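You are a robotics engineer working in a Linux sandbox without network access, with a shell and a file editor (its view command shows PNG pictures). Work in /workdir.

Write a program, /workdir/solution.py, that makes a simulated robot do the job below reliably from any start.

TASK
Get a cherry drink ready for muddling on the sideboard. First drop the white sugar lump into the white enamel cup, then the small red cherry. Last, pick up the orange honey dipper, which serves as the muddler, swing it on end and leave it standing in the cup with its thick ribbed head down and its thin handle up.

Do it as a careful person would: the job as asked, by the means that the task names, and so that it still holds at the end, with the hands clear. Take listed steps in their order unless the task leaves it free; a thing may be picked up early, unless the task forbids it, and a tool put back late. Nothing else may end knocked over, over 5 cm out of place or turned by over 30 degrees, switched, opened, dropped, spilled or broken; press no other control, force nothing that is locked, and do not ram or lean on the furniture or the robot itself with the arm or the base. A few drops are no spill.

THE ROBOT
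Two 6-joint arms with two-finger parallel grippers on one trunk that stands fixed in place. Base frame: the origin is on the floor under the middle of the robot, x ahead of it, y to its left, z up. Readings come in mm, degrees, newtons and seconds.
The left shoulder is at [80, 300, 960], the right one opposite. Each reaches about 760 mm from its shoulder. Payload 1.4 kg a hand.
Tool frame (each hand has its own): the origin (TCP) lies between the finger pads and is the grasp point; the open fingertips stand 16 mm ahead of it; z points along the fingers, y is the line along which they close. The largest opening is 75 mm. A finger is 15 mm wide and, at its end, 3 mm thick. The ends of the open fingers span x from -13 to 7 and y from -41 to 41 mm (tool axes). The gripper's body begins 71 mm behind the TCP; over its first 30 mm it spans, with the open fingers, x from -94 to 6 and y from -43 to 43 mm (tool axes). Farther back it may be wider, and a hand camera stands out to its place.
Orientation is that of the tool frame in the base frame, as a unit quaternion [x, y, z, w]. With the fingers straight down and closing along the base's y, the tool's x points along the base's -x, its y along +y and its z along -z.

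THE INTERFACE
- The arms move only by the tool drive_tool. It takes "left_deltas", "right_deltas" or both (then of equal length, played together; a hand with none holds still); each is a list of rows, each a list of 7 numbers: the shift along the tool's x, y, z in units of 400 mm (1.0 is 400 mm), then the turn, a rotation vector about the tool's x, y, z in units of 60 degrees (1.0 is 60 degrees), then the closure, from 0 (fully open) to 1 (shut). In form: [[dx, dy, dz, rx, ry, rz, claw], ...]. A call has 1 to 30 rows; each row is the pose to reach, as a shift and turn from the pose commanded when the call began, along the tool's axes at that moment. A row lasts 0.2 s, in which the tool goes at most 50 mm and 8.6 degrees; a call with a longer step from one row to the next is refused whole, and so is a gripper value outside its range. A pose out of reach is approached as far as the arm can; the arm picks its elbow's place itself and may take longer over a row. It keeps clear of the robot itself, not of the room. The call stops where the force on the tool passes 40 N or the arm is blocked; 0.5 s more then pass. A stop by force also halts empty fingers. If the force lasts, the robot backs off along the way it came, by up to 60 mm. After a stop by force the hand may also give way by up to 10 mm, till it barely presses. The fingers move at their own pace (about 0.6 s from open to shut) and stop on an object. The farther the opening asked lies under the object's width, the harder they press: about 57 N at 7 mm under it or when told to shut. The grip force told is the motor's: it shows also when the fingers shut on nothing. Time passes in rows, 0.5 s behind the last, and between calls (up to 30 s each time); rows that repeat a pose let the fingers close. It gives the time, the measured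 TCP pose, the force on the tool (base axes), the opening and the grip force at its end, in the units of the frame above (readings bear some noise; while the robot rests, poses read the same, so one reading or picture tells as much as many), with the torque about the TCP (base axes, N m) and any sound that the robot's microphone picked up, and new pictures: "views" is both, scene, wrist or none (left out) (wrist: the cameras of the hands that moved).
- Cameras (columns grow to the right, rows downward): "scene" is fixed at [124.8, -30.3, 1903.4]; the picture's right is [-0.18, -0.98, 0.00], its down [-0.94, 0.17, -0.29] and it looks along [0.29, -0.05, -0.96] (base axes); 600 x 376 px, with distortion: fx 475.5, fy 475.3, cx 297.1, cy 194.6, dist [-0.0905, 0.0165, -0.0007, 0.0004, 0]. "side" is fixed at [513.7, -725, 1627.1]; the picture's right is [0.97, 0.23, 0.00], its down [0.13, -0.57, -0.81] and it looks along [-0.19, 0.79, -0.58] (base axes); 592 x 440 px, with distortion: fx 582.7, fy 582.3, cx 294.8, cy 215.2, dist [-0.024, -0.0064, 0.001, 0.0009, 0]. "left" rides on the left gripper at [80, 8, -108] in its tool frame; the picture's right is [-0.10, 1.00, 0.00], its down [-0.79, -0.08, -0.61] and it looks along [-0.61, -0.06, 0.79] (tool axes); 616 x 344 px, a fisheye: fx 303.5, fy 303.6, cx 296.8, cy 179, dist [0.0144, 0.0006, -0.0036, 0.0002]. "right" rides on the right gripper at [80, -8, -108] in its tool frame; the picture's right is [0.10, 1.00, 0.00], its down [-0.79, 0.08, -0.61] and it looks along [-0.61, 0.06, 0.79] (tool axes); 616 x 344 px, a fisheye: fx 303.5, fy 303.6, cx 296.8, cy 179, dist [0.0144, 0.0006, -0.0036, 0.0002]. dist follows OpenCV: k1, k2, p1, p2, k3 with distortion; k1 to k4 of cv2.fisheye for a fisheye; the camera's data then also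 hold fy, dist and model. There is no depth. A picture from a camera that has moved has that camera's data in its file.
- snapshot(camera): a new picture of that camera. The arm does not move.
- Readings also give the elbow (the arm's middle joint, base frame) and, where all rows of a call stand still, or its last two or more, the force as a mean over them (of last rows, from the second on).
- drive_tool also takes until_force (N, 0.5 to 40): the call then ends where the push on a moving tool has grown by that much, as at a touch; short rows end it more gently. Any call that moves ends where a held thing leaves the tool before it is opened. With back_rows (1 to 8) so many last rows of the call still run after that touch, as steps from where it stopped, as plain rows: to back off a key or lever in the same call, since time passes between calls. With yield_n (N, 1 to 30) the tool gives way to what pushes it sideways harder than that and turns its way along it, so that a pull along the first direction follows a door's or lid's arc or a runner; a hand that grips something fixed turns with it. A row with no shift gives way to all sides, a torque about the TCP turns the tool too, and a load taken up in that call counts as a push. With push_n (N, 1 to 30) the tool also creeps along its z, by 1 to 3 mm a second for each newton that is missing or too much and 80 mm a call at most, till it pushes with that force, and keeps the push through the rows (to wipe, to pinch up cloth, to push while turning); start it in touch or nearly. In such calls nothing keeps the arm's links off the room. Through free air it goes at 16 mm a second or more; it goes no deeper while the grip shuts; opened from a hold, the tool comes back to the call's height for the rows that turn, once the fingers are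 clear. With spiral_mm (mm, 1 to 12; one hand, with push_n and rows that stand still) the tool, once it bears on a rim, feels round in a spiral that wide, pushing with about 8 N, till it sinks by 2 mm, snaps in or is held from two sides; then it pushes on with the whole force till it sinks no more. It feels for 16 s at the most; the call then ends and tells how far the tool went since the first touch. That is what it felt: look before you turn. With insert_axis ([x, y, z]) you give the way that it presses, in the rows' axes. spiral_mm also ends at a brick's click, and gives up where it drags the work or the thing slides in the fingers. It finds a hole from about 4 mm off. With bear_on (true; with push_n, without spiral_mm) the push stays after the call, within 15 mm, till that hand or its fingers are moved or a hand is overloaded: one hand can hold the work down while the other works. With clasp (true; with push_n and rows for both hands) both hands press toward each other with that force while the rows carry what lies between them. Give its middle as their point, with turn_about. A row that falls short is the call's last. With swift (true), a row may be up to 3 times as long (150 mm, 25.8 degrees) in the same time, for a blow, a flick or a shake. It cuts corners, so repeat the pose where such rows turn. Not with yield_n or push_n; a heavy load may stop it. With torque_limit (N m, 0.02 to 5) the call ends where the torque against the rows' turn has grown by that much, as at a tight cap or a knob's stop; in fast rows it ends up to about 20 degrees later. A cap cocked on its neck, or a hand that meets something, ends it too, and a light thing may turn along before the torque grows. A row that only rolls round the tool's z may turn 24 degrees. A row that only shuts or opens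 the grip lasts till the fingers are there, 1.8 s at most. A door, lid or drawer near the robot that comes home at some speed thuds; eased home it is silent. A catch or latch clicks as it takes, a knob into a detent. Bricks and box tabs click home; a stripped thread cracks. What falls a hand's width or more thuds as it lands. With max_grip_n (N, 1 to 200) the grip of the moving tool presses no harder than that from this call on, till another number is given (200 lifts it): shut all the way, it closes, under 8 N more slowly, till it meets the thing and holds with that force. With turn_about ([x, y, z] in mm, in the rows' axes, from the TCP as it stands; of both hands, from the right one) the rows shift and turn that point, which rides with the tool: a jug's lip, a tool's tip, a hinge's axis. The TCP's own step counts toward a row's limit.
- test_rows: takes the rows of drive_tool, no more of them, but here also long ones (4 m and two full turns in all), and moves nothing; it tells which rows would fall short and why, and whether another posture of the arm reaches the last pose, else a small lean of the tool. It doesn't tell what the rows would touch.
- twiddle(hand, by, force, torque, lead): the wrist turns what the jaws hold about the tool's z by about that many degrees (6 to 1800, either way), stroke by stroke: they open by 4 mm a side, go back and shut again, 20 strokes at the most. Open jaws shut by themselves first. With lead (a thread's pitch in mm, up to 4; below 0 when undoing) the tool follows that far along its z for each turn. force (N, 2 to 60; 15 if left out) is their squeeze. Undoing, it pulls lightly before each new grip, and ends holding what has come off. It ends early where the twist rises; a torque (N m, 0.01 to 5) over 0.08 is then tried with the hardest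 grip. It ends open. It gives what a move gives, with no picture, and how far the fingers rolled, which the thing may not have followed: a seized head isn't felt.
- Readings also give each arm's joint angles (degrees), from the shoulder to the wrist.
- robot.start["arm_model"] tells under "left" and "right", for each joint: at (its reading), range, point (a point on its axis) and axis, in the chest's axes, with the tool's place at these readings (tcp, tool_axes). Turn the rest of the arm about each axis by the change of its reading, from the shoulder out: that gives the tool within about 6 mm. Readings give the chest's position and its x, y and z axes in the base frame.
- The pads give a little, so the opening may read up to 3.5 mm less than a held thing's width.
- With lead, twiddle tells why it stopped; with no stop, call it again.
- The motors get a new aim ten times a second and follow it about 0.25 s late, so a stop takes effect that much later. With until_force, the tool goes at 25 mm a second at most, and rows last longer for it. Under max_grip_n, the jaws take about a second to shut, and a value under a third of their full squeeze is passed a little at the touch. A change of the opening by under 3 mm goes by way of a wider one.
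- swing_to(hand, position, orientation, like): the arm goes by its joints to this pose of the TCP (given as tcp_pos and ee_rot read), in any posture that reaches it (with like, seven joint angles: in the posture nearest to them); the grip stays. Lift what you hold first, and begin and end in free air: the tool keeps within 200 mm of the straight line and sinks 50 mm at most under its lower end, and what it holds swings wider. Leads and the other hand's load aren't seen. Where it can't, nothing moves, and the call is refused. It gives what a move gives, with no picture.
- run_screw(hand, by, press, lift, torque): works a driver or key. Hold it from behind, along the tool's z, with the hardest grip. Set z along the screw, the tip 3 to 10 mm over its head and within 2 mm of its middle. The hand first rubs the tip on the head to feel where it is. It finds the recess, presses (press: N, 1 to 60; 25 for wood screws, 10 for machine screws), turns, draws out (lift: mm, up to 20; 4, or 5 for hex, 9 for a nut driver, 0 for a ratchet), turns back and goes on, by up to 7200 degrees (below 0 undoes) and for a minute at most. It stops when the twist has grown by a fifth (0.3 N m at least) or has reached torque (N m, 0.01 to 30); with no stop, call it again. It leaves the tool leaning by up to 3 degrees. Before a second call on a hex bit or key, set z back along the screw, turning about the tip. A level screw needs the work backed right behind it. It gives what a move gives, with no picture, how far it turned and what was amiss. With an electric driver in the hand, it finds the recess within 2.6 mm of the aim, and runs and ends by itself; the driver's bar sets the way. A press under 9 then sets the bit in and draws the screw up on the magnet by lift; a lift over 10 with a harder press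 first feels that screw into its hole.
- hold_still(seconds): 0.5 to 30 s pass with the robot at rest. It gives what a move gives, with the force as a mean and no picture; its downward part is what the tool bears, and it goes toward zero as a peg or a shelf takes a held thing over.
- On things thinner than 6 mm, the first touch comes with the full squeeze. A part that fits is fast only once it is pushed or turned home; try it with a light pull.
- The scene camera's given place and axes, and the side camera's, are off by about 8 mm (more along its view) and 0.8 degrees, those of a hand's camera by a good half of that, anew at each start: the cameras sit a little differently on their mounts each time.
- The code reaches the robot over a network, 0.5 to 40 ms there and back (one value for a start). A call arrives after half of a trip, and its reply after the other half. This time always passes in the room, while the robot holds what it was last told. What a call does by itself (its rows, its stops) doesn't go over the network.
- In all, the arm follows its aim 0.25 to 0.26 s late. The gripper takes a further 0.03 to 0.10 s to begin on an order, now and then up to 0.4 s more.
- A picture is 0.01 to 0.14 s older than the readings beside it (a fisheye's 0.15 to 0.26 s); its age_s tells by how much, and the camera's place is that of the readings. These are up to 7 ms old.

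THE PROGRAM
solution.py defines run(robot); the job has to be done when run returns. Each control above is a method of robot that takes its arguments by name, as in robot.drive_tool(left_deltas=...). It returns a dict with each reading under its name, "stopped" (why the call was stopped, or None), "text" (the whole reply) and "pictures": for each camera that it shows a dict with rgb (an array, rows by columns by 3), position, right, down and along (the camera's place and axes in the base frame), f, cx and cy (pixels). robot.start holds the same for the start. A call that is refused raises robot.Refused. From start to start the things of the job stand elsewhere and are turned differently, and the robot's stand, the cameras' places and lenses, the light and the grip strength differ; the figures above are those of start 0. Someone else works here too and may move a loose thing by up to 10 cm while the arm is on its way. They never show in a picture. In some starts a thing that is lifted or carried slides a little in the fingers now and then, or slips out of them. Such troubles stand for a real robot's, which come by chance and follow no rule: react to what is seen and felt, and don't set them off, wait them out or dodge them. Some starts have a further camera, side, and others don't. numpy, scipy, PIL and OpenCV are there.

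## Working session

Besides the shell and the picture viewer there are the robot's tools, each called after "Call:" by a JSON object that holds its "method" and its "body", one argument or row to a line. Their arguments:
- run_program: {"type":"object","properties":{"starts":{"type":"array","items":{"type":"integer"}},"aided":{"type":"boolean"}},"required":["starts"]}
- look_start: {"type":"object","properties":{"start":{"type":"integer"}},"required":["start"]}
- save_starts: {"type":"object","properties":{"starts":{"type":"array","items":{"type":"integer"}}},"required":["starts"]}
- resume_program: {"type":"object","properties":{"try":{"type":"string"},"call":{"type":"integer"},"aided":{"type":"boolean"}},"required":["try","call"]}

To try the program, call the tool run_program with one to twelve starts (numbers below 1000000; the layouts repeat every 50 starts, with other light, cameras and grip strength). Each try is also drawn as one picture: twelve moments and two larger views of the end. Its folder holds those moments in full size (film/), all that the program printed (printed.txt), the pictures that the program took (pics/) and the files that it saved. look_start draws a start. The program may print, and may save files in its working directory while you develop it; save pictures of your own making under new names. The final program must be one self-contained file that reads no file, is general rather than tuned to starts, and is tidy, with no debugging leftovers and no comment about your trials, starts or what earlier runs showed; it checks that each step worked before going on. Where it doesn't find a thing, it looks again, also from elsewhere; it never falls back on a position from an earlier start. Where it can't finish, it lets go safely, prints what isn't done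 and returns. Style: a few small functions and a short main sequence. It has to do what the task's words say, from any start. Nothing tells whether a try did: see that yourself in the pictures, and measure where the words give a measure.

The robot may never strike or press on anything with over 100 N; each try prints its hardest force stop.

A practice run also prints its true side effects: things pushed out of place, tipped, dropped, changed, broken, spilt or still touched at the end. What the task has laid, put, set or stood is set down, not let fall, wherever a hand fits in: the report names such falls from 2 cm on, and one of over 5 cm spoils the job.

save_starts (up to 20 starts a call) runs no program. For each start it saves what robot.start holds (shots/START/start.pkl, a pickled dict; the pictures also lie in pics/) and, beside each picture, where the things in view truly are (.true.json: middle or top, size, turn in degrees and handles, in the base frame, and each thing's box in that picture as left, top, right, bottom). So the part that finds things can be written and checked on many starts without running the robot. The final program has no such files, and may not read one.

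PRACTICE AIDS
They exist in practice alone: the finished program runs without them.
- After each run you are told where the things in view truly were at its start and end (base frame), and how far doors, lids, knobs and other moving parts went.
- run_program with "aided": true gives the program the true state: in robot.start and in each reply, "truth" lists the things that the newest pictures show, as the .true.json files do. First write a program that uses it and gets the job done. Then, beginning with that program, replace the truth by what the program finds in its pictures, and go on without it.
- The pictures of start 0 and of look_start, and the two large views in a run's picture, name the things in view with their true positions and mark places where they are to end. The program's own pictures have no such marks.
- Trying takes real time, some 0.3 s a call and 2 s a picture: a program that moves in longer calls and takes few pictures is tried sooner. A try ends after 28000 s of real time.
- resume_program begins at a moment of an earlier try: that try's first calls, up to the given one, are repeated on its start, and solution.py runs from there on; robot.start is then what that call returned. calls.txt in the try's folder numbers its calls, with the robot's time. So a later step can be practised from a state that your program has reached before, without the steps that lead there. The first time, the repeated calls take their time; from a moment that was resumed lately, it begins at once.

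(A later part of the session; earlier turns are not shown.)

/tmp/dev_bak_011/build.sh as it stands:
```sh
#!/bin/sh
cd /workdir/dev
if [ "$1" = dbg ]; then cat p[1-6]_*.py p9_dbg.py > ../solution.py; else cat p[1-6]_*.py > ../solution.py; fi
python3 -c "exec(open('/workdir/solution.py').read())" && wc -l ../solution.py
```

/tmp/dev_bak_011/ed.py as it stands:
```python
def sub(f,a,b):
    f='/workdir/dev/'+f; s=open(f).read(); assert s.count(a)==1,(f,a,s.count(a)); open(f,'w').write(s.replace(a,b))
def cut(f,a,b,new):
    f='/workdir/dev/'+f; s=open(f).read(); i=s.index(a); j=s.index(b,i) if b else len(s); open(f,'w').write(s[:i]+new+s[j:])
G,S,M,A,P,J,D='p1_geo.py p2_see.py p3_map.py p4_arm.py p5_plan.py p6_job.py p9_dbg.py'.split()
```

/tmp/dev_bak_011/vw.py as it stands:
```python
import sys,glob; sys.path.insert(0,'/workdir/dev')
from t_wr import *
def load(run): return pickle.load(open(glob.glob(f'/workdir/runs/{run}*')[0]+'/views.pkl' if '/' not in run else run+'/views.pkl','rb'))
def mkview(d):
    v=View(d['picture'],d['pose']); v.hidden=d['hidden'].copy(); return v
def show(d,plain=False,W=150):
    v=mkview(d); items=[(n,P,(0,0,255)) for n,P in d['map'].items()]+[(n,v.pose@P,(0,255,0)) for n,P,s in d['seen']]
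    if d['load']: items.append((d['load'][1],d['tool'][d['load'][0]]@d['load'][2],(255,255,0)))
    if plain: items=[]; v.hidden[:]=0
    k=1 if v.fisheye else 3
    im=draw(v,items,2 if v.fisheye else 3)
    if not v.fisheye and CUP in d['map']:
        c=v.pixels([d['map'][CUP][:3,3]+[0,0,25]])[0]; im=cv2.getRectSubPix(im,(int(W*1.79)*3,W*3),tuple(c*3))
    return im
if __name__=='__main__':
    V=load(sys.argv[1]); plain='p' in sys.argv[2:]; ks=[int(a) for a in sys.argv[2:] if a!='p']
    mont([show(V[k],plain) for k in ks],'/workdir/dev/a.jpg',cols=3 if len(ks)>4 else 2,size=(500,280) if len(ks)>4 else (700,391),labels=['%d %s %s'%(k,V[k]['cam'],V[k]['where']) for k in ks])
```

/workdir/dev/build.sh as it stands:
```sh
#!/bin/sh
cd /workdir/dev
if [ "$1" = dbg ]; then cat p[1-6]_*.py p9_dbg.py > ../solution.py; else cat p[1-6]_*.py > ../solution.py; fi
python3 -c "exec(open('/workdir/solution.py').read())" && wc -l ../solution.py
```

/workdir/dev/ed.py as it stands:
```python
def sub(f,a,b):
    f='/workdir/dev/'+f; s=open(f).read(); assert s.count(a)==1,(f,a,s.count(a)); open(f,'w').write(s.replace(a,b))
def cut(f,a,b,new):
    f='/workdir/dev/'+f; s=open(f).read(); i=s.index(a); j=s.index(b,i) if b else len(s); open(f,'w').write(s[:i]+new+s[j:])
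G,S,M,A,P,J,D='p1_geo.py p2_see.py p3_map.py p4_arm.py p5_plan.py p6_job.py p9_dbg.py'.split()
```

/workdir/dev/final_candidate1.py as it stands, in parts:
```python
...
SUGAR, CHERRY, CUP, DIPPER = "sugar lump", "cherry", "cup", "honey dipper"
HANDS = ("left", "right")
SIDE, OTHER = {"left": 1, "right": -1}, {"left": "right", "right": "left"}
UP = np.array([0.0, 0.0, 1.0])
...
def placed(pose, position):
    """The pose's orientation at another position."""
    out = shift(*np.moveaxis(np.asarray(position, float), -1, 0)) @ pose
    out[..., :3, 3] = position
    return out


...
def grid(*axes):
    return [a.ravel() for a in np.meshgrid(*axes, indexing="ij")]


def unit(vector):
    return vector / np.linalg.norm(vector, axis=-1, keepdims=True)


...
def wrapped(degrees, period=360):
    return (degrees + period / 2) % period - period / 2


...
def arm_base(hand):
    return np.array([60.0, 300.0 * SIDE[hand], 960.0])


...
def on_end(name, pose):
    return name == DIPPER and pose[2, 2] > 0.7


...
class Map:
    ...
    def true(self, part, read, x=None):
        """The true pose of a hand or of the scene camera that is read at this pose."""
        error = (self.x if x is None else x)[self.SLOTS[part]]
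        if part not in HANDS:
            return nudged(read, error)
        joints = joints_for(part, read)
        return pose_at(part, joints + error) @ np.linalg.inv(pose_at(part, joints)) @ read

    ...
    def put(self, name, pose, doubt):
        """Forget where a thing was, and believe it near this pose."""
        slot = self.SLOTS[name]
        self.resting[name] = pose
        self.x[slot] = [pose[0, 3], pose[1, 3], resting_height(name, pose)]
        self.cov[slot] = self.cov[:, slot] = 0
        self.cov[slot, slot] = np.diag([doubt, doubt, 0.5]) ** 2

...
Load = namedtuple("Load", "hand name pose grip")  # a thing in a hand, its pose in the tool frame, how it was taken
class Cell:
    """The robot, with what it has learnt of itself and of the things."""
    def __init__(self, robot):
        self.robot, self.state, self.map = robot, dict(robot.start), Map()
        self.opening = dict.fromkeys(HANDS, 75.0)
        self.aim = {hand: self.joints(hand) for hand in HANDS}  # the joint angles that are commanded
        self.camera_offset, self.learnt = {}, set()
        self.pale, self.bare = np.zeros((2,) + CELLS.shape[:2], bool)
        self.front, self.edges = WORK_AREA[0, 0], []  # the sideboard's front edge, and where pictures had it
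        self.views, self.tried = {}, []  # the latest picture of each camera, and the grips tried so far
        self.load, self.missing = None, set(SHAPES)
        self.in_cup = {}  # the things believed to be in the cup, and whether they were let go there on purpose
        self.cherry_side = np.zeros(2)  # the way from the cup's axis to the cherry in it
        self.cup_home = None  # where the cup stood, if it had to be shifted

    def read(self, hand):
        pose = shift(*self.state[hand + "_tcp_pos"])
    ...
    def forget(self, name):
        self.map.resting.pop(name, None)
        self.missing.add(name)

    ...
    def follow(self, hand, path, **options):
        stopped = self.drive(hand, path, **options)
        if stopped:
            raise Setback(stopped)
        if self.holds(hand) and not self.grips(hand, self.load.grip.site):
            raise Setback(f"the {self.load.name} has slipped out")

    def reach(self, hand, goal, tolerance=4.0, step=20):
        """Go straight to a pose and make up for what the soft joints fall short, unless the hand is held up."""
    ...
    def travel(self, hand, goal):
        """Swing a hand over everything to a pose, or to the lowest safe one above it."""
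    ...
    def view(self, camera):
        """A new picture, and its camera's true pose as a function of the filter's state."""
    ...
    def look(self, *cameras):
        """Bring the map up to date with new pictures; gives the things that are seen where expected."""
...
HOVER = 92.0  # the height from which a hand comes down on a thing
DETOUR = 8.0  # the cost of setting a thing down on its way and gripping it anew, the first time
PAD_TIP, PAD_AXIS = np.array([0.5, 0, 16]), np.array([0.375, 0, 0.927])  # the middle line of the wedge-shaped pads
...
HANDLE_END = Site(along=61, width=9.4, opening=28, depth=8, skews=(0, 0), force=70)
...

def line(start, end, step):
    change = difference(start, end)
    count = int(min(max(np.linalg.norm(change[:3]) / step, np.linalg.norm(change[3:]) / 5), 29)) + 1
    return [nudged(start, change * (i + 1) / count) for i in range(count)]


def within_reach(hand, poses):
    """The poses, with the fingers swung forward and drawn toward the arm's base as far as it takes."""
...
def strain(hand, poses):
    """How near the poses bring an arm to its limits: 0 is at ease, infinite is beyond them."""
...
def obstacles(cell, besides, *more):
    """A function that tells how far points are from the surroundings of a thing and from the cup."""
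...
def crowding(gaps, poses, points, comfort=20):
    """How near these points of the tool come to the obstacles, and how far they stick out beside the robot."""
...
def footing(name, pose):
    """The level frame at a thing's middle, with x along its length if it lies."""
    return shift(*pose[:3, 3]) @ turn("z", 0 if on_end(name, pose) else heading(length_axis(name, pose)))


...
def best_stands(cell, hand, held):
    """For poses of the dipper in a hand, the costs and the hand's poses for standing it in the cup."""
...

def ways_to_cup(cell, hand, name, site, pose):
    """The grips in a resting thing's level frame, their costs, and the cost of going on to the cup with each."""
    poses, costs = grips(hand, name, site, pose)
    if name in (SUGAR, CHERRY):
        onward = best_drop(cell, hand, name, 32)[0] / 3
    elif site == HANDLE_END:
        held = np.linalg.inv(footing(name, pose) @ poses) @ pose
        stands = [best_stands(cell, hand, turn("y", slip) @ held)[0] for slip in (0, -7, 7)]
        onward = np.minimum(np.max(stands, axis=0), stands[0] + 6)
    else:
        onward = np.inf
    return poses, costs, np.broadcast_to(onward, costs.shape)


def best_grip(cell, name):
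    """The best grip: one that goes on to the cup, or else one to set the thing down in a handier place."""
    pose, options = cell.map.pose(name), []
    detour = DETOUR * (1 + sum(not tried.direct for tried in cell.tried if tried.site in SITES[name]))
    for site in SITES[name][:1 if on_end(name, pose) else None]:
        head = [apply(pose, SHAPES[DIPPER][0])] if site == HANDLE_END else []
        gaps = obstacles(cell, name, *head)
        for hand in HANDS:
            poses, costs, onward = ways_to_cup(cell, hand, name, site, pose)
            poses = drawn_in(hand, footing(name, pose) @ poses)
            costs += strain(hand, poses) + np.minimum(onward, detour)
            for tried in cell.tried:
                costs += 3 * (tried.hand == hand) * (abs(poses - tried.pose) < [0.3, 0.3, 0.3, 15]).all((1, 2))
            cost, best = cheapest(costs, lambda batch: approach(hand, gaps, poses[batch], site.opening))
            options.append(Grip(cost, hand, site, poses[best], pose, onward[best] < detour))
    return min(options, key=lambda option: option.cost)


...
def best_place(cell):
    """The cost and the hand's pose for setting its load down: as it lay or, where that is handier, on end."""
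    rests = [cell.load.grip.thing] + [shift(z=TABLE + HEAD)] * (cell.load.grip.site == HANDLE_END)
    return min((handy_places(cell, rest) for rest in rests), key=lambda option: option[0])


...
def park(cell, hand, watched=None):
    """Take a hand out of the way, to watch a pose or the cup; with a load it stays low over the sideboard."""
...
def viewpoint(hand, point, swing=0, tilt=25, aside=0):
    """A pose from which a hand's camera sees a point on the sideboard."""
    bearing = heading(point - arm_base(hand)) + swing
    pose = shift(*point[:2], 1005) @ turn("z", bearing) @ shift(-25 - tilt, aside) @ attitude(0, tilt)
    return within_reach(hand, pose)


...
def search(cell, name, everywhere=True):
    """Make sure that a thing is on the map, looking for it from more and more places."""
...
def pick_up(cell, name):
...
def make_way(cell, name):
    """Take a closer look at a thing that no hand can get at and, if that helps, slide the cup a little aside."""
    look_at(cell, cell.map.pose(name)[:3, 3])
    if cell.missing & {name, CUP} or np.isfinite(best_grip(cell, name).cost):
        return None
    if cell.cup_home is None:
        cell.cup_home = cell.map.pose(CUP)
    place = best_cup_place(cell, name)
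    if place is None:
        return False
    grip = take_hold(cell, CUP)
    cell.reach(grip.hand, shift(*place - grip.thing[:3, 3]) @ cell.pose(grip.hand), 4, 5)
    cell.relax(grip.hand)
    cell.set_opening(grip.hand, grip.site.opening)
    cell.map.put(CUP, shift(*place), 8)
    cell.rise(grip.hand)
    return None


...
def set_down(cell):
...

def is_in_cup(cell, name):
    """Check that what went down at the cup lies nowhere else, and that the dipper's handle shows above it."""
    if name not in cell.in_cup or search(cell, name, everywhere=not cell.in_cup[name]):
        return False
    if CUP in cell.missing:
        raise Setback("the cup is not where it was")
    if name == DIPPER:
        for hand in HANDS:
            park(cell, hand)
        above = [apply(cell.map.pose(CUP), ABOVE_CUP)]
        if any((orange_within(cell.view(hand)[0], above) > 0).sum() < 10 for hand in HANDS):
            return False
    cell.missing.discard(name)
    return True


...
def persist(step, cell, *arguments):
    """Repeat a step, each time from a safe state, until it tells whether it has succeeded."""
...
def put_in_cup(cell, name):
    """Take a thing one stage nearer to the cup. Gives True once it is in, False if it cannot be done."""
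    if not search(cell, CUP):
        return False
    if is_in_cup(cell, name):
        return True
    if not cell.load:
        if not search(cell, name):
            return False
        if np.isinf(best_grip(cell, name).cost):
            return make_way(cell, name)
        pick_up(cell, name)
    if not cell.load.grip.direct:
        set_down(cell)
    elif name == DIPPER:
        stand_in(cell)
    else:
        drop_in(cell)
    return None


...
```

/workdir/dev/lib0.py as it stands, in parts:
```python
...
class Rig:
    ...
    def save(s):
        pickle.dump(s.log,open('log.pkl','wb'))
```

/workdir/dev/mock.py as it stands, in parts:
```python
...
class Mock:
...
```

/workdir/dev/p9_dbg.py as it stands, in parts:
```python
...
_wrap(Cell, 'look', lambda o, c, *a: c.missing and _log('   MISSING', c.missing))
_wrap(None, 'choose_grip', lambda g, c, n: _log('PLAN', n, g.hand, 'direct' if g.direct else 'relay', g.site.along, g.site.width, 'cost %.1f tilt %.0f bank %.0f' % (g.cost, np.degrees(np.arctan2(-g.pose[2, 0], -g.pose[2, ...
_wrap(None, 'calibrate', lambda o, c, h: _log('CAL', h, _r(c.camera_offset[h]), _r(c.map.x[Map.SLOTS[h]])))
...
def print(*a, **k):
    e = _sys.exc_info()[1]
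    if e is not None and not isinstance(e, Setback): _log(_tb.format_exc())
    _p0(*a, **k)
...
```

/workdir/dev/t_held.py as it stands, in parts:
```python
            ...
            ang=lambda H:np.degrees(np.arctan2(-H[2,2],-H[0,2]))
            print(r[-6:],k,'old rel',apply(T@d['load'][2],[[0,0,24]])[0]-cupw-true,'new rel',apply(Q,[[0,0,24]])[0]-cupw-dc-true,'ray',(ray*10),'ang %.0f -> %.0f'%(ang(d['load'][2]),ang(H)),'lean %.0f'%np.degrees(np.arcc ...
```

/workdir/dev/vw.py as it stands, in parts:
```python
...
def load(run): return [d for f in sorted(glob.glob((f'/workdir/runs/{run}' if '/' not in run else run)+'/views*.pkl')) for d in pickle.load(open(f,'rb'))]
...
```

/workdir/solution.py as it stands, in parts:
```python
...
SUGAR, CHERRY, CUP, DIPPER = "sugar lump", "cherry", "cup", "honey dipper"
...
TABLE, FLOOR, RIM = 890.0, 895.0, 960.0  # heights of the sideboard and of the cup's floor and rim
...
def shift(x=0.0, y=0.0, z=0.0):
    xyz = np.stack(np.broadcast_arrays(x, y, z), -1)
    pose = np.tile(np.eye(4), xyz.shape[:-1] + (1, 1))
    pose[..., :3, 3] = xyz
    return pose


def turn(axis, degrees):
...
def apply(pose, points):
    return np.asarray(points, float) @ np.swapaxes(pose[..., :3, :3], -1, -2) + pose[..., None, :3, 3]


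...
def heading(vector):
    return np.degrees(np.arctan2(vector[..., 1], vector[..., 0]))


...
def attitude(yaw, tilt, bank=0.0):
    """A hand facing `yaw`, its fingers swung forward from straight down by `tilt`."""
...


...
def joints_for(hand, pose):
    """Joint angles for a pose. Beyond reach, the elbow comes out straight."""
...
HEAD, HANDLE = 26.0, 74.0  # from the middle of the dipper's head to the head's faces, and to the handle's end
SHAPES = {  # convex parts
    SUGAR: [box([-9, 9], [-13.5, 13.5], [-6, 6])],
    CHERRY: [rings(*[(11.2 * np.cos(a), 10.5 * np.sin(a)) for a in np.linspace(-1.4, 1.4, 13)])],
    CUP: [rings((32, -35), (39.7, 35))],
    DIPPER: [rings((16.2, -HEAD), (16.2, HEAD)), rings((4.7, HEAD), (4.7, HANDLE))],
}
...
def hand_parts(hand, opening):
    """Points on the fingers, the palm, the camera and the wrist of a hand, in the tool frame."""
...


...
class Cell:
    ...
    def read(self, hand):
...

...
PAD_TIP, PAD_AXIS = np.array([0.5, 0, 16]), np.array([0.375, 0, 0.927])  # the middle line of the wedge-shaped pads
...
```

```bash
cd /workdir && python3 - <<'E'
import json,glob,numpy as np,pickle
rows=[]
for k in range(40):
    T={}
    for f in glob.glob(f'shots/{k}/pics/*.true.json'):
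        j=json.load(open(f))
        for t in (j if isinstance(j,list) else j.get('things',j)):
            T[t['name']]=t
    mid=lambda n:np.array(T[n]['centre'])
    try:
        d=mid('boiled potato dish'); off=d[:2]-[446,-290]
    except Exception: off=np.array([np.nan]*2)
    rows.append([k,*off,*mid('sugar lump')[:2],*mid('enamel cup')[:2],*mid('cherry')[:2],*mid('honey dipper')[:2]])
rows+= [[40,50,-50,431,181,595,11,466,113,572,-103],[41,200,-100,697,198,539,-72,804,71,571,-186],[42,50,-100,393,19,484,-19,666,176,582,-214],[43,0,0,375,265,601,75,465,301,483,4],[44,150,-50,489,212,499,-51,644,58,743,-190],[45,50,-100,478,161,621,-80,592,167,568,-198],[46,100,-50,485,196,449,-43,636,133,590,-234],[47,100,0,526,131,655,130,499,262,559,-92],[48,100,-100,456,161,688,0,509,225,475,-242],[49,100,0,656,224,696,95,637,278,571,-192]]
R=np.array(rows,float)
np.save('dev/layouts.npy',R)
print(np.unique(np.round(R[:,1]),return_counts=True),np.unique(np.round(R[:,2]),return_counts=True))
for i,n in enumerate(['sugar','cup','cherry','dipper']):
    p=R[:,3+2*i:5+2*i]; q=p-R[:,1:3]
    r=np.minimum(np.hypot(p[:,0]-60,p[:,1]-300),np.hypot(p[:,0]-60,p[:,1]+300))
    print(n,'rel x',np.nanmin(q[:,0]).round(),np.nanmax(q[:,0]).round(),'rel y',np.nanmin(q[:,1]).round(),np.nanmax(q[:,1]).round(),'top r',np.sort(r)[-8:].round(),R[np.argsort(r)[-8:],0])
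s=pickle.load(open('shots/0/start.pkl','rb'))
m=s['arm_model']['left']
for k in m: print(k,m[k])
E
cat dev/mock.py
```

```text
(array([  0.,  50., 100., 150., 200.]), array([ 7, 22, 17,  3,  1])) (array([-150., -100.,  -50.,    0.]), array([ 4, 11, 24, 11]))
sugar rel x 331.0 556.0 rel y 83.0 328.0 top r [572. 578. 601. 609. 616. 640. 645. 663.] [20. 24. 49. 32. 19. 21. 41. 26.]
cup rel x 334.0 601.0 rel y -66.0 146.0 top r [636. 648. 648. 649. 657. 668. 676. 696.] [29. 12. 30. 14.  6. 49. 19. 48.]
cherry rel x 350.0 616.0 rel y 105.0 348.0 top r [610. 615. 616. 619. 632. 660. 663. 778.] [18. 34. 30. 42. 44.  1. 25. 41.]
dipper rel x 326.0 619.0 rel y -192.0 90.0 top r [598. 605. 621. 638. 642. 658. 692. 692.] [26. 25. 16. 18.  4.  1. 44.  9.]
at [-0.12, 4.85, 0.0, 87.45, 87.72, 90.41, -0.27]
range [[-148.0, 173.0], [-88.0, 118.0], [0.0, 0.0], [2.0, 175.0], [-88.0, 88.0], [2.0, 178.0], [-118.0, 118.0]]
point [[60.0, 300.0, -40.9], [80.0, 300.0, 0.0], [80.0, 300.0, 0.0], [102.3, 300.1, 263.1], [349.6, 300.6, 313.1], [389.0, 300.7, 239.1], [349.5, 300.9, 203.8]]
axis [[0.0, 0.0, -1.0], [-0.0021, 1.0, 0.0], [0.0, 0.0, 0.0], [-0.0021, 1.0, 0.0], [-0.0021, 1.0, 0.0], [1.0, 0.0021, -0.0004], [0.0004, -0.0071, 1.0]]
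slides [False, False, False, False, False, False, False]
tcp [305.5, 301.9, 72.9]
tool_axes [[-1.0, 0.0026, 0.0004], [0.0026, 1.0, 0.0071], [-0.0004, 0.0071, -1.0]]
"""Crude offline stand-in for the robot: ideal arms, flat-shaded pictures. usage: mock.py start[,start..] [events]"""
import sys,os,json,pickle,numpy as np,cv2
g={'__name__':'sol'}; exec(compile(open('/workdir/solution.py').read(),'solution.py','exec'),g); globals().update({k:v for k,v in g.items() if not k.startswith('_') and k!='run'})
NM={'sugar lump':SUGAR,'cherry':CHERRY,'enamel cup':CUP,'honey dipper':DIPPER}; COL={SUGAR:(235,225,205),CUP:(215,200,180),CHERRY:(140,8,22),DIPPER:(200,105,18)}
def cam(p):
    T=shift(*p['position']); T[:3,:3]=np.transpose([p['right'],p['down'],p['along']]); return T
class Mock:
    class Refused(Exception): pass
    def __init__(s,i,ev='',seed=0):
        s.start=pickle.load(open(f'/workdir/shots/{i}/start.pkl','rb')); s.start.pop('truth',None); s.rng=np.random.default_rng(1000*seed+i); s.ev=set(ev.split(',')); s.notes=[]; s.t=0
        th={t['name']:t for k in('scene','side') if os.path.exists(f'/workdir/shots/{i}/pics/000_{k}.true.json') for t in json.load(open(f'/workdir/shots/{i}/pics/000_{k}.true.json'))['things']}
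        d=th['boiled potato dish']['centre']; s.off=(d[0]-496,d[1]+290); s.dish=box(d[0]+np.array([-98,98]),d[1]+np.array([-42,42]),[890,925])
        s.P={}
        for k,n in NM.items():
            T=shift(*th[k]['centre'])@turn('z',th[k]['yaw']); s.P[n]=T@turn('y',90)@shift(z=-24) if n==DIPPER else T
        s.T={}; s.w={}; s.mount={}; s.held=None; s.inside=[]; s.rays={}
        for h in HANDS:
            T=shift(*s.start[h+'_tcp_pos']); T[:3,:3]=Rotation.from_quat(s.start[h+'_ee_rot']).as_matrix(); s.T[h]=T; s.w[h]=75.; s.mount[h]=np.linalg.inv(T)@cam(s.start['pictures'][h])
        if 'all' in s.ev:
            for n in s.P: s.move(n)
    def note(s,t):
        if t not in s.notes: s.notes.append(t)
    def move(s,n,lo=30,hi=100,near=None):
        for _ in range(200):
            a=s.rng.uniform(0,6.3); p=(s.P[n][:2,3] if near is None else near)+s.rng.uniform(lo,hi)*np.array([np.cos(a),np.sin(a)])
            Q=placed(turn('z',s.rng.uniform(0,360)*(near is not None))@(s.P[n] if near is None else POSTURES[n][-1 if 'up' in s.ev else 0]),[*p,0]); Q[2,3]=resting_height(n,Q); pts=apply(Q,SURFACES[n])
            if pts[:,0].min()>315+s.off[0] and pts[:,0].max()<720+s.off[0] and -235+s.off[1]<pts[:,1].min() and p[1]<330 and min(np.linalg.norm(p-[60,y]) for y in(300,-300))<715 and all(cKDTree(pts).query(apply(s.P[m],SURFACES[m]))[0].min()>12 and np.linalg.norm(p-s.P[m][:2,3])>45 for m in s.P if m!=n and m not in s.inside):
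                if n==CUP:
                    for m in s.inside: s.P[m]=shift(*Q[:3,3]-s.P[n][:3,3])@s.P[m]
                s.P[n]=Q; return
    def state(s,**k):
        o=dict(stopped=None,text='',time_s=s.t,**k)
        for h in HANDS: o.update({h+'_tcp_pos':s.T[h][:3,3].copy(),h+'_ee_rot':Rotation.from_matrix(s.T[h][:3,:3]).as_quat(),h+'_gripper_width':round(s.w[h],1),h+'_ft_force':[0,0,0],h+'_grasp_force':0,h+'_joint angles':[]})
        return o
    def swing_to(s,hand,position,orientation,like):
        if np.linalg.norm(s.T[hand][:3,3]-position)>1: s.note('SYNC')
        return s.state()
    def hold_still(s,seconds): return s.state()
    def release(s,slip=False):
        h,n,H=s.held; s.held=None; low=apply(s.P[n],[[0,0,-26*(n==DIPPER)]])[0]; r=np.linalg.norm(low[:2]-s.P[CUP][:2,3])
        if r<(22 if n==DIPPER else 30) and (n!=DIPPER or s.P[n][2,2]>.7):
            s.inside.append(n); s.P[n]=shift(z=(897 if n==DIPPER else 905)-low[2])@s.P[n]; s.note('%s in r%.0f z%.0f'%(n[:3],r,low[2])+(' t%.0f'%np.degrees(np.arccos(min(1,s.P[n][2,2]))) if n==DIPPER else ''))
        elif slip or s.P[n][2,3]>resting_height(n,s.P[n])+12: s.note(n[:3]+(' slip' if slip else ' FALL')); s.move(n,0,60,s.P[n][:2,3])
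        else:
            if n==DIPPER: s.note('set z%.0f t%.0f'%(s.P[n][2,3],np.degrees(np.arcsin(min(1,s.P[n][2,2]))))); s.P[n]=placed(np.eye(4) if s.P[n][2,2]>.7 else footing(n,s.P[n])@turn('y',90),s.P[n][:3,3])
            s.P[n][2,3]=resting_height(n,s.P[n])
    def drive_tool(s,left_deltas=None,right_deltas=None,**k):
        h,rows=('left',left_deltas) if left_deltas else ('right',right_deltas); T0=s.T[h]; stop=None
        if len(rows)>30: raise s.Refused('rows')
        for r in rows:
            D=shift(*np.array(r[:3])*400); D[:3,:3]=Rotation.from_rotvec(np.array(r[3:6])*60,degrees=True).as_matrix(); T=T0@D; d=difference(s.T[h],T); s.t+=.2
            if np.linalg.norm(d[:3])>50 or np.linalg.norm(d[3:])>8.6: s.note('REFUSED'); raise s.Refused('step')
            j=joints_for(h,T)
            if (j<JOINT_RANGE[0]).any() or (j>JOINT_RANGE[1]).any(): s.note('LIMIT%d'%np.argmax((j<JOINT_RANGE[0])|(j>JOINT_RANGE[1])))
            s.T[h]=T; w=75*(1-r[6]); mine=s.held and s.held[0]==h
            if mine:
                n=s.held[1]; s.P[n]=T@s.held[2]
                if w>s.w[h]+1: s.release(); s.w[h]=w
                elif s.P[n][2,3]>940 and 'slip'+n[:3] in s.ev and s.rng.random()<.06: s.ev.discard('slip'+n[:3]); s.release(True); s.w[h]=0; stop='        the held thing left'; break
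                elif n==DIPPER and s.w[h]<12 and s.P[n][2,3]>940 and 'swing' in s.ev and s.rng.random()<.08:
                    s.ev.discard('swing'); pv=shift(*apply(s.held[2],[[0,0,61]])[0]); a=s.rng.uniform(10,40)*np.sign(s.held[2][0,2]); s.held=(h,n,pv@turn('y',a)@np.linalg.inv(pv)@s.held[2]); s.note('swing%.0f'%a)
            elif getattr(s,'cuph',None) and s.cuph[0]==h:
                if w>1: s.cuph=None; s.w[h]=w; s.note('cup at %s'%s.P[CUP][:3,3].round())
                else:
                    dd=(T@s.cuph[1])[:3,3]-s.P[CUP][:3,3]
                    for m in s.inside+[CUP]: s.P[m]=shift(*dd[:2])@s.P[m]
                continue
            else:
                q=T[:3,3]-s.P[CUP][:3,3]
                if w==0 and abs(np.hypot(*q[:2])-38)<6 and 20<q[2]<45: s.cuph=(h,np.linalg.inv(T)@s.P[CUP]); s.w[h]=2; s.note('cup held %s'%s.P[CUP][:3,3].round()); continue
                for n in s.P:
                    q=apply(np.linalg.inv(T)@s.P[n],[[0,0,z] for z in ((61,0) if n==DIPPER else (0,))]); ok=np.linalg.norm(q-[-3,0,6],axis=1)<14
                    if w==0 and s.w[h]>0 and ok.any() and n not in s.inside and n!=CUP:
                        s.held=(h,n,shift(0,-q[ok][0,1])@np.linalg.inv(T)@s.P[n]); w={SUGAR:17.6,CHERRY:21.1,DIPPER:9.4 if ok[0] else 30}[n]
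                s.w[h]=w
            pts=apply(T,np.vstack(hand_parts(h,s.w[h]))); other=apply(s.T[OTHER[h]],np.vstack(hand_parts(OTHER[h],s.w[OTHER[h]])))
            if cKDTree(other).query(pts)[0].min()<58: s.note('HIT hand')
            if s.held and s.held[0]==h: pts=np.vstack([pts,apply(s.P[s.held[1]],SURFACES[s.held[1]])])
            if (pts[pts[:,0]>310+s.off[0],2]<885).any(): s.note('HIT table')
            if (pts[pts[:,0]>200,1]>550+s.off[1]).any(): s.note('HIT wall')
            for n in list(s.P):
                if s.held and n==s.held[1] or n in s.inside and n!=DIPPER: continue
                if cKDTree(apply(s.P[n],SURFACES[n])).query(pts)[0].min()<2.5: s.note('HIT '+n[:3])
                if 'move'+n[:3] in s.ev and np.linalg.norm(T[:3,3]-s.P[n][:3,3])<s.rng.uniform(80,130) and n not in s.inside and s.rng.random()<.3: s.ev.discard('move'+n[:3]); s.move(n); s.note('moved '+n[:3])
        o=s.state(); o['stopped']=stop; return o
    def snapshot(s,camera):
        p=dict(s.start['pictures'][camera]); C=s.T[camera]@s.mount[camera] if camera in HANDS else cam(p)
        p.update(position=C[:3,3],right=C[:3,0],down=C[:3,1],along=C[:3,2]); v=View(p,np.eye(4)); H,W=v.hidden.shape
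        if camera not in s.rays: s.rays[camera]=v.rays(np.stack(grid(np.arange(H),np.arange(W))[::-1],-1))
        v.pose=C; r=s.rays[camera]@C[:3,:3].T; q=(C[:3,3]+r*(890-C[2,3])/np.minimum(r[:,2:],-1e-6)).reshape(H,W,3)
        im=np.where(((abs(q[...,0]-525-s.off[0])<225)&(abs(q[...,1]-s.off[1])<550))[...,None],np.uint8([92,48,30]),np.uint8([190,160,130])).astype(np.uint8)
        parts=[(s.dish,(220,210,190),0)]+[(apply(s.P[n],x),COL[n],60*(n in s.inside and i==0)) for n in s.P for i,x in enumerate(SHAPES[n])]
        for h in HANDS:
            tip=lambda sd:np.vstack([finger(sd,s.w[h])[finger(sd,s.w[h])[:,2]<10],(FINGERTIP+[0,s.w[h]/2,0])*[1,sd,1]])
            parts+=[(apply(s.T[h],x),(30,25,22),0) for x in ([tip(1),tip(-1),PALM] if h==camera else hand_parts(h,s.w[h]))]+[(x,(200,190,180),0) for x in links(h,s.T[h]) if camera=='scene']
        for x,c,b in sorted(parts,key=lambda a:-np.linalg.norm(a[0].mean(0)-C[:3,3])-a[2]):
            if apply(np.linalg.inv(C),x)[:,2].max()>10: cv2.fillConvexPoly(im,cv2.convexHull(np.int32(16*v.pixels(x))),c,cv2.LINE_AA,4)
        p['rgb']=np.clip(cv2.GaussianBlur(im,(0,0),.6)+s.rng.normal(0,1.5,im.shape),0,255).astype(np.uint8); return s.state(pictures={camera:p})
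if __name__=='__main__':
    import io,contextlib,time
    ids=sum([list(range(int(a.split('-')[0]),int(a.split('-')[-1])+1)) for a in sys.argv[1].split(',')],[])
    for i in ids:
        m=Mock(i,*sys.argv[2:3],*map(int,sys.argv[3:4])); d=f'/workdir/runs/m{i}'; os.makedirs(d,exist_ok=True); os.chdir(d); out=io.StringIO(); t=time.time()
        for k in('_L','_V'): g.get(k,[]).clear()
        with contextlib.redirect_stdout(out): g['run'](m)
        print(i,'OK ' if m.inside==[SUGAR,CHERRY,DIPPER] else 'BAD','%.0fs'%(time.time()-t),'; '.join(m.notes),'|',out.getvalue().replace('\n',' / ')[-500:],flush=True)
```

```bash
cd /workdir && mkdir -p dev/v1 && cp dev/p[1-6]_*.py dev/v1/; tail -22 runs/033_start41/calls.txt | cut -c1-150; ls runs/033_start41/pics | tail -8; cat dev/lg.py; cat dev/vw.py
```

```text
68 67.3 s drive_tool
69 68.1 s drive_tool
70 69.1 s hold_still
71 69.1 s snapshot
72 70.1 s hold_still
73 70.2 s snapshot
74 71.7 s drive_tool
75 72.6 s drive_tool
76 73.8 s drive_tool
77 74.6 s swing_to
78 78.3 s drive_tool
79 78.3 s snapshot
80 79.4 s hold_still
81 79.4 s snapshot
82 80.4 s hold_still
83 80.5 s snapshot
84 81.8 s swing_to
85 85.5 s drive_tool
86 86.6 s hold_still
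87 86.6 s snapshot
88 88.0 s swing_to
89 91.8 s drive_tool
090_scene.json
090_scene.png
092_left.json
092_left.png
094_right.json
094_right.png
099_left.json
099_left.png
import sys,glob,re
pat=re.compile(sys.argv[2] if len(sys.argv)>2 else 'PLAN|SETBACK|SHORT|HELD|T:[a-z]|NEW|MISSING|CPU|Error|STOP')
for f in sorted(glob.glob(f'/workdir/runs/{sys.argv[1]}*/log.txt')):
    print('==',f.split('/')[3]); last=None
    for l in open(f).read().split('\n'):
        if pat.search(l) and l!=last:
            print(re.sub(r'<(pick_up|stand_in|drop_in|bring_in)|look<','',l)[:int(sys.argv[3]) if len(sys.argv)>3 else 230]); last=l
import sys,glob; sys.path.insert(0,'/workdir/dev')
from t_wr import *
def load(run): return [d for f in sorted(glob.glob((f'/workdir/runs/{run}' if '/' not in run else run)+'/views*.pkl')) for d in pickle.load(open(f,'rb'))]
def mkview(d):
    v=View(d['picture'],d['pose']); v.hidden=d['hidden'].copy(); return v
def show(d,plain=False,W=150):
    v=mkview(d); items=[(n,P,(0,0,255)) for n,P in d['map'].items()]+[(n,v.pose@P,(0,255,0)) for n,P,s in d['seen']]
    if d['load']: items.append((d['load'][1],d['tool'][d['load'][0]]@d['load'][2],(255,255,0)))
    if plain: items=[]; v.hidden[:]=0
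    k=1 if v.fisheye else 3
    im=draw(v,items,2 if v.fisheye else 3)
    if not v.fisheye and CUP in d['map']:
        c=v.pixels([d['map'][CUP][:3,3]+[0,0,25]])[0]; im=cv2.getRectSubPix(im,(int(W*1.79)*3,W*3),tuple(c*3))
    return im
if __name__=='__main__':
    V=load(sys.argv[1]); plain='p' in sys.argv[2:]; ks=[int(a) for a in sys.argv[2:] if a!='p']
    mont([show(V[k],plain) for k in ks],'/workdir/dev/a.jpg',cols=3 if len(ks)>4 else 2,size=(500,280) if len(ks)>4 else (700,391),labels=['%d %s %s'%(k,V[k]['cam'],V[k]['where']) for k in ks])
```

```bash
cd /workdir && python3 - <<'E'
exec(open('solution.py').read())
# farthest place of the head's end, for each angle between dipper and fingers
h='left'
for t0 in (40,48,56,64,72,80):
    stand=shift(z=0)
    g=shift(z=61)@shift(6)@attitude(0,t0)@shift(*-PAD_TIP)@shift(*PAD_AXIS*8)
    held=np.linalg.inv(g)
    out=[]
    for tilt in range(60,96,4):
        R=attitude(0,tilt); foot=apply(held,[[0,0,-HEAD]])[0]; lean=tilt-t0
        rs=np.arange(700,860)
        P=shift(60+rs,300,TABLE+3+16*np.sin(np.radians(abs(lean))))@R@shift(*-foot)
        j=joints_for(h,P); ok=j[:,2]>16
        low=apply(P[0],np.vstack(hand_parts(h,9)))[:,2].min()-TABLE
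        if low>0: out.append('t%d l%d r%d low%.0f'%(tilt,lean,rs[ok].max(),low))
    print(t0,' | '.join(out))
E
```

```text
40 t60 l20 r716 low64 | t64 l24 r738 low52 | t68 l28 r758 low39 | t72 l32 r777 low27 | t76 l36 r795 low14 | t80 l40 r810 low1
48 t60 l12 r704 low64 | t64 l16 r725 low53 | t68 l20 r746 low41 | t72 l24 r765 low30 | t76 l28 r783 low18 | t80 l32 r799 low6Traceback (most recent call last):
  File "<stdin>", line 15, in <module>
    return umr_maximum(a, axis, None, out, keepdims, initial, where)
ValueError: zero-size array to reduction operation maximum which has no identity
```

```bash
cd /workdir && python3 - <<'E'
exec(open('solution.py').read())
h='left'
pts=np.vstack(hand_parts(h,9))
for along in (61,66):
 for t0 in (8,16,24,32,40,48,56,64):
    g=shift(z=along)@shift(6)@attitude(0,t0)@shift(*-PAD_TIP)@shift(*PAD_AXIS*6)
    held=np.linalg.inv(g)
    out=[]
    for roll in (0,-30,30,-50,50,-70,70):
        best=(0,)
        for tilt in range(50,100,2):
            R=attitude(0,tilt)@turn('z',roll)
            head=apply(R@held,SHAPES[DIPPER][0]); axis=(R@held)[:3,2]
            low=apply(R,pts)[:,2].min()-head[:,2].min()+3
            if low<8: continue
            foot=apply(R@held,[[0,0,-HEAD]])[0]
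            rs=np.arange(600,860,1.)
            P=shift(60+rs,300+R[1,0]*44,TABLE+3-head[:,2].min())@R
            ok=joints_for(h,P)[:,2]>16
            if not ok.any(): continue
            r=rs[ok].max(); lowest=head[head[:,2].argmin()]
            best=max(best,(np.hypot(r+foot[0],foot[1]+R[1,0]*44),np.hypot(r+lowest[0],lowest[1]+R[1,0]*44),tilt,np.degrees(np.arccos(axis[2])),heading(-axis)))
        out.append('ro%d: '%roll+' '.join('%.0f'%x for x in best))
    print(along,t0,' | '.join(out))
E
```

```text
61 8 ro0: 811 804 70 62 -0 | ro-30: 817 809 70 63 -4 | ro30: 824 818 72 65 4 | ro-50: 832 826 72 67 -7 | ro50: 844 838 76 71 6 | ro-70: 855 851 78 75 -8 | ro70: 859 856 80 77 8
61 16 ro0: 811 802 72 56 -0 | ro-30: 817 809 72 58 -9 | ro30: 824 816 74 60 9 | ro-50: 833 826 74 64 -14 | ro50: 844 838 78 68 13 | ro-70: 856 852 80 75 -16 | ro70: 856 852 80 75 16
61 24 ro0: 809 799 74 50 -0 | ro-30: 816 806 74 54 -15 | ro30: 823 814 76 56 14 | ro-50: 832 825 76 62 -21 | ro50: 843 837 80 65 20 | ro-70: 850 846 80 73 -24 | ro70: 854 850 82 75 23
61 32 ro0: 807 795 76 44 -0 | ro-30: 806 796 74 48 -21 | ro30: 821 811 78 51 20 | ro-50: 830 822 78 59 -28 | ro50: 835 828 80 61 28 | ro-70: 848 844 82 73 -31 | ro70: 848 844 82 73 31
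61 40 ro0: 804 792 78 38 -0 | ro-30: 803 793 76 43 -28 | ro30: 811 801 78 45 27 | ro-50: 822 813 78 56 -37 | ro50: 832 824 82 59 35 | ro-70: 841 838 82 71 -40 | ro70: 844 841 84 73 39
61 48 ro0: 793 779 78 30 -0 | ro-30: 801 790 78 40 -36 | ro30: 807 797 80 41 34 | ro-50: 818 811 80 54 -45 | ro50: 828 820 84 57 43 | ro-70: 833 829 82 70 -48 | ro70: 836 833 84 71 48
61 56 ro0: 788 774 80 24 -0 | ro-30: 789 779 78 35 -46 | ro30: 803 792 82 38 42 | ro-50: 807 800 80 52 -54 | ro50: 818 812 84 54 52 | ro-70: 824 819 82 69 -57 | ro70: 827 823 84 70 56
61 64 ro0: 777 761 80 16 -0 | ro-30: 784 777 80 33 -57 | ro30: 792 782 82 34 54 | ro-50: 796 791 80 50 -64 | ro50: 807 800 84 52 61 | ro-70: 813 809 82 69 -65 | ro70: 818 815 86 70 64
66 8 ro0: 816 808 70 62 -0 | ro-30: 820 813 70 63 -4 | ro30: 829 822 72 65 4 | ro-50: 842 836 74 69 -7 | ro50: 848 843 76 71 6 | ro-70: 864 861 80 77 -8 | ro70: 864 861 80 77 8
66 16 ro0: 814 805 72 56 -0 | ro-30: 820 812 72 58 -9 | ro30: 828 820 74 60 9 | ro-50: 836 829 74 64 -14 | ro50: 849 843 78 68 13 | ro-70: 861 857 80 75 -16 | ro70: 861 857 80 75 16
66 24 ro0: 812 802 74 50 -0 | ro-30: 819 809 74 54 -15 | ro30: 827 818 76 56 14 | ro-50: 835 828 76 62 -21 | ro50: 848 841 80 65 20 | ro-70: 855 850 80 73 -24 | ro70: 859 855 82 75 23
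66 32 ro0: 810 798 76 44 -0 | ro-30: 817 807 76 49 -20 | ro30: 824 815 78 51 20 | ro-50: 834 826 78 59 -28 | ro50: 845 838 82 63 27 | ro-70: 853 848 82 73 -31 | ro70: 856 851 84 74 31
66 40 ro0: 806 794 78 38 -0 | ro-30: 814 804 78 45 -27 | ro30: 820 811 80 47 26 | ro-50: 831 823 80 57 -36 | ro50: 836 828 82 59 35 | ro-70: 845 842 82 71 -40 | ro70: 848 845 84 73 39
66 48 ro0: 802 789 80 32 -0 | ro-30: 802 792 78 40 -36 | ro30: 816 806 82 43 33 | ro-50: 820 814 80 54 -45 | ro50: 831 823 84 57 43 | ro-70: 835 832 82 70 -48 | ro70: 840 836 84 71 48
66 56 ro0: 798 783 82 26 -0 | ro-30: 798 788 80 36 -44 | ro30: 804 793 82 38 42 | ro-50: 810 802 80 52 -54 | ro50: 821 814 84 54 52 | ro-70: 829 825 84 70 -56 | ro70: 832 829 86 71 55
66 64 ro0: 785 770 82 18 -0 | ro-30: 786 779 80 33 -57 | ro30: 799 790 84 35 52 | ro-50: 803 799 82 51 -63 | ro50: 813 807 86 53 60 | ro-70: 818 814 84 69 -64 | ro70: 821 818 86 70 64
```

```bash
cd /workdir && python3 - <<'E'
import sys
sys.path.insert(0,'/workdir/dev')
from ed import *
sub(A,'''        self.cup_home = None  # where the cup stood, if it had to be shifted
''','''        self.cup_home = None  # where the cup stood, if it had to be shifted
        self.too_far = None  # the thing that the dipper is to rake nearer, before it goes in the cup itself
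''')
sub(P,'''DETOUR = 8.0 ''','''SPAN = 670.0  # from an arm's base, as far as a hand grips with ease
STROKE = 70.0  # of the dipper as a rake
DETOUR = 8.0 ''')
sub(P,'''def ways_to_cup(cell, hand, name, site, pose):''','''def raking_way(hand, dippers):
    """The level direction, square to the dipper, in which its head draws a thing toward an arm."""
    way = unit(np.cross(dippers[..., :3, 2], UP) + 1e-9)
    return way * np.sign((way * (arm_base(hand) - dippers[..., :3, 3])).sum(-1, keepdims=True))


def best_rakes(cell, hand, held):
    """For poses of the dipper in a hand, the costs and the hand's poses for laying its head behind a far thing."""
    thing, points = cell.map.pose(cell.too_far)[:3, 3], np.vstack(hand_parts(hand, 16))
    tilt, roll = grid(np.arange(56, 89, 4), np.r_[-90:-49:10, 50:91:10])
    hands = shift(*thing) @ attitude(heading(thing - arm_base(hand)), tilt) @ turn("z", roll)
    dippers = hands @ held[:, None]
    way, blade = raking_way(hand, dippers), apply(dippers, [[0, 0, -10]])[..., 0, :]
    moves = thing - 36 * way - blade
    moves[..., 2] = TABLE + 2 - apply(dippers, SHAPES[DIPPER][0])[..., 2].min(-1)
    poses, room = placed(hands, thing + moves), apply(hands, points)[..., 2].min(-1) + moves[..., 2] - TABLE
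    costs = (blade + moves - TABLE - 18)[..., 2] / 4 + (np.maximum(14 - room, 0) / 5) ** 2 + strain(hand, poses) / 4
    costs += 10 * (1 + way @ unit(thing - arm_base(hand)))
    best = np.arange(len(held)), costs.argmin(1)
    ends = placed(poses[best], poses[best][:, :3, 3] + STROKE * way[best])
    gaps = obstacles(cell, DIPPER)
    return costs[best] + np.maximum(crowding(gaps, poses[best], points), crowding(gaps, ends, points)), poses[best]


def ways_to_cup(cell, hand, name, site, pose):''')
sub(P,'''        stands = [best_stands(cell, hand, turn("y", slip) @ held)[0] for slip in (0, -7, 7)]
        onward = np.minimum(np.max(stands, axis=0), stands[0] + 6)
''','''        best_uses = best_rakes if cell.too_far else best_stands
        uses = [best_uses(cell, hand, turn("y", slip) @ held)[0] for slip in (0, -7, 7)]
        onward = np.minimum(np.max(uses, axis=0), uses[0] + 6)
''')
sub(J,'''    bearing = heading(point - arm_base(hand)) + swing
    pose = shift(*point[:2], 1005) @ turn("z", bearing) @ shift(-25 - tilt, aside) @ attitude(0, tilt)
''','''    bearing, back = heading(point - arm_base(hand)) + swing, 25 + tilt + max(beyond_span(point) - 40, 0)
    pose = shift(*point[:2], 1005) @ turn("z", bearing) @ shift(-back, aside) @ attitude(0, tilt)
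''')
sub(P,'''def line(start, end, step):''','''def beyond_span(point):
    return min(np.linalg.norm((point - arm_base(hand))[:2]) for hand in HANDS) - SPAN


def line(start, end, step):''')
sub(J,'''def is_in_cup(cell, name):''','''def rake(cell):
    """Lay the head of the dipper behind the far thing, and draw it a stroke nearer."""
    hand, name = cell.load.hand, cell.too_far
    park(cell, OTHER[hand], cell.map.pose(name))
    for height in (70, 35):
        (cost,), (goal,) = best_rakes(cell, hand, cell.load.pose[None])
        if np.isinf(cost):
            return set_down(cell)
        if height == 70:
            cell.travel(hand, goal)
        cell.reach(hand, within_reach(hand, shift(z=height) @ goal), 6)
        cell.look("scene", *HANDS)
    (cost,), (goal,) = best_rakes(cell, hand, cell.load.pose[None])
    way = raking_way(hand, goal @ cell.load.pose)
    cell.reach(hand, goal, 3, 8)
    cell.view(hand)
    for distance in np.linspace(0, 1, 12)[1:] ** 2 * STROKE:
        cell.follow(hand, line(cell.pose(hand), shift(*distance * way) @ goal, 5))
        cell.view(hand)
    cell.forget(name)


def draw_nearer(cell, name):
    """Take a far thing one stage nearer, with the dipper as a rake. Gives True once it is near enough."""
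    if not search(cell, name):
        return False
    if beyond_span(cell.map.pose(name)[:3, 3]) < 0:
        return True
    if not cell.load:
        if not search(cell, DIPPER):
            return False
        pick_up(cell, DIPPER)
    return rake(cell) if cell.load.grip.direct else set_down(cell)


def is_in_cup(cell, name):''')
sub(J,'''    if cell.cup_home is None:
        cell.cup_home = cell.map.pose(CUP)
''','''    if name != DIPPER and beyond_span(cell.map.pose(name)[:3, 3]) > 10:
        cell.too_far = name
        near = persist(draw_nearer, cell, name)
        cell.too_far = None
        return None if near else False
    if cell.cup_home is None:
        cell.cup_home = cell.map.pose(CUP)
''')
sub(J,'''    if not cell.load.grip.direct:
        set_down(cell)
    elif name == DIPPER:''','''    if cell.load.name != name or not cell.load.grip.direct:
        set_down(cell)
    elif name == DIPPER:''')
E
sh dev/build.sh && cat > dev/t_rake.py <<'E'
import sys,time; sys.path.insert(0,'/workdir/dev')
from mock import *
m=Mock(0); cell=Cell(m); cell.front=510
cell.map.put(CUP,shift(539,-72),1); cell.map.put(CHERRY,shift(804,71),1); cell.map.put(DIPPER,shift(571,-186)@turn('z',-39)@turn('y',90)@shift(z=-24),1)
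cell.too_far=CHERRY
for hand in HANDS:
  for t0 in range(40,93,4):
    gp=shift(z=61)@shift(6)@attitude(0,t0)@shift(*-PAD_TIP)@shift(*PAD_AXIS*8); held=np.linalg.inv(gp)
    (c,),(p,)=best_rakes(cell,hand,held[None]); D=p@held
    if np.isfinite(c): print(hand,t0,'cost %.1f'%c,joints_for(hand,p).round(),'lean %.0f'%np.degrees(np.arccos(D[2,2])),'way %.0f'%wrapped(heading(raking_way(hand,D))-heading(arm_base(hand)-D[:3,3])),'low %.0f'%(apply(p,np.vstack(hand_parts(hand,9)))[:,2].min()-TABLE))
t=time.time(); gr=best_grip(cell,DIPPER); print(gr.cost,gr.hand,gr.site,gr.direct,time.time()-t)
cell.load=Load(gr.hand,DIPPER,np.linalg.inv(gr.pose)@gr.thing,gr); del cell.map.resting[DIPPER]
t=time.time(); c,p=best_place(cell); print(c,(p@cell.load.pose).round(2),time.time()-t)
cell.map.put(DIPPER,p@cell.load.pose,1); cell.load=None; cell.tried.append(gr)
t=time.time(); gr=best_grip(cell,DIPPER); print(gr.cost,gr.hand,gr.site,gr.direct,joints_for(gr.hand,gr.pose).round(),time.time()-t)
E
python3 dev/t_rake.py
```

```text
1468 ../solution.py
left 40 cost 5.0 [ -6.  74.  24.   2.  11. -68.] lean 70 way 47 low 15
left 44 cost 5.3 [-28.  74.  25.  -3. -10.  59.] lean 65 way -46 low 11
left 48 cost 5.8 [-28.  78.  17.   1. -10.  59.] lean 64 way -42 low 12
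left 52 cost 11.6 [-28.  80.  17.  -5. -11.  60.] lean 65 way -39 low 1
8.304299257747589 right Site(along=0, width=31, opening=60, depth=7, skews=(0, 40), force=40, cost=0) False 1.5799965858459473
25.639083717988054 [[ 0.000e+00  8.700e-01  5.000e-01  5.700e+02]
 [-0.000e+00  5.000e-01 -8.700e-01 -2.100e+02]
 [-1.000e+00 -0.000e+00  0.000e+00  9.062e+02]
 [ 0.000e+00  0.000e+00  0.000e+00  1.000e+00]] 1.22806715965271
16.300980716283348 right Site(along=0, width=31, opening=60, depth=7, skews=(0, 40), force=40, cost=0) False [11. 46. 42. 76. 16. 71.] 1.3800795078277588
```

```bash
cd /workdir && cat >> dev/t_rake.py <<'E'
rest=shift(600,100,906)@turn('y',90)
poses,costs,on=ways_to_cup(cell,'left',DIPPER,HANDLE_END,rest)
held=np.linalg.inv(footing(DIPPER,rest)@poses)@rest
c,p=best_rakes(cell,'left',held)
print(np.isfinite(c).sum(),len(c))
for i in np.argsort(c+costs)[:8]: print('%.1f %.1f %.1f'%(costs[i],c[i],on[i]),'delta %.0f'%np.degrees(np.arctan2(-held[i][0,2],-held[i][2,2])),joints_for('left',p[i]).round())
for t0 in range(-56,-20,4):
    gp=shift(z=61)@shift(-6)@attitude(0,t0)@shift(*-PAD_TIP)@shift(*PAD_AXIS*8); held=np.linalg.inv(gp)
    (c,),(p,)=best_rakes(cell,'left',held[None]); D=p@held; hand='left'
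    print(hand,t0,'cost %.1f'%c,joints_for(hand,p).round(),'lean %.0f'%np.degrees(np.arccos(D[2,2])),'way %.0f'%wrapped(heading(raking_way(hand,D))-heading(arm_base(hand)-D[:3,3])),'low %.0f'%(apply(p,np.vstack(hand_parts(hand,9)))[:,2].min()-TABLE))
E
python3 dev/t_rake.py | tail -19
```

```text
16.300980716283348 right Site(along=0, width=31, opening=60, depth=7, skews=(0, 40), force=40, cost=0) False [11. 46. 42. 76. 16. 71.] 2.2634692192077637
99 744
0.5 3.8 6.3 delta -46 [-14.  74.  23.  11.   3.  91.]
0.5 3.8 6.3 delta -46 [-20.  74.  23.  11.  -3. -91.]
0.4 3.8 7.1 delta -46 [-14.  75.  21.  12.   3.  91.]
0.6 3.7 5.7 delta -46 [-14.  73.  24.  11.   3.  91.]
0.6 3.7 5.7 delta -46 [-20.  73.  24.  11.  -3. -91.]
0.8 3.7 7.4 delta -50 [-20.  76.  20.  13.  -3. -91.]
0.8 3.7 7.4 delta -50 [-14.  76.  20.  13.   3.  91.]
0.9 3.7 5.4 delta -46 [-14.  73.  25.  10.   3.  91.]
left -56 cost inf [-21.  82.  17.   1.  -4. -91.] lean 84 way -32 low -5
left -52 cost 7.1 [-21.  79.  18.   7.  -4. -91.] lean 81 way -35 low 5
left -48 cost 5.1 [-21.  78.  16.  15.  -4. -91.] lean 78 way -38 low 16
left -44 cost 4.0 [-14.  74.  23.  11.   3.  91.] lean 77 way 42 low 17
left -40 cost 4.4 [-14.  71.  28.   9.   3.  91.] lean 76 way 46 low 18
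left -36 cost 4.9 [-14.  69.  33.   7.   3.  91.] lean 76 way 50 low 19
left -32 cost 5.5 [-14.  67.  36.   5.   3.  91.] lean 75 way 54 low 21
left -28 cost 6.1 [-14.  65.  40.   3.   3.  81.] lean 79 way 59 low 14
left -24 cost 6.7 [-15.  63.  43.   2.   2.  81.] lean 78 way 63 low 15
```

```bash
cd /workdir && python3 - <<'E'
import sys
sys.path.insert(0,'/workdir/dev')
from ed import *
sub(P,'''SITES[name][:1 if on_end(name, pose) else None]''','''SITES[name][:1 if on_end(name, pose) or cell.too_far else None]''')
E
sh dev/build.sh && python3 dev/t_rake.py | sed -n 5,11p; sh dev/build.sh dbg
```

```text
1468 ../solution.py
8.411719864230463 right Site(along=61, width=9.4, opening=28, depth=8, skews=(0, 0), force=70, cost=0) False 1.4527385234832764
25.632730870189125 [[ 0.000e+00  8.700e-01  5.000e-01  5.700e+02]
 [ 0.000e+00  5.000e-01 -8.700e-01 -2.100e+02]
 [-1.000e+00 -0.000e+00  0.000e+00  9.062e+02]
 [ 0.000e+00  0.000e+00  0.000e+00  1.000e+00]] 2.134634017944336
16.507043336295016 right Site(along=61, width=9.4, opening=28, depth=8, skews=(0, 0), force=70, cost=0) False [ 6. 51. 34. 76. 18. 65.] 1.306992769241333
99 744
1550 ../solution.py
```

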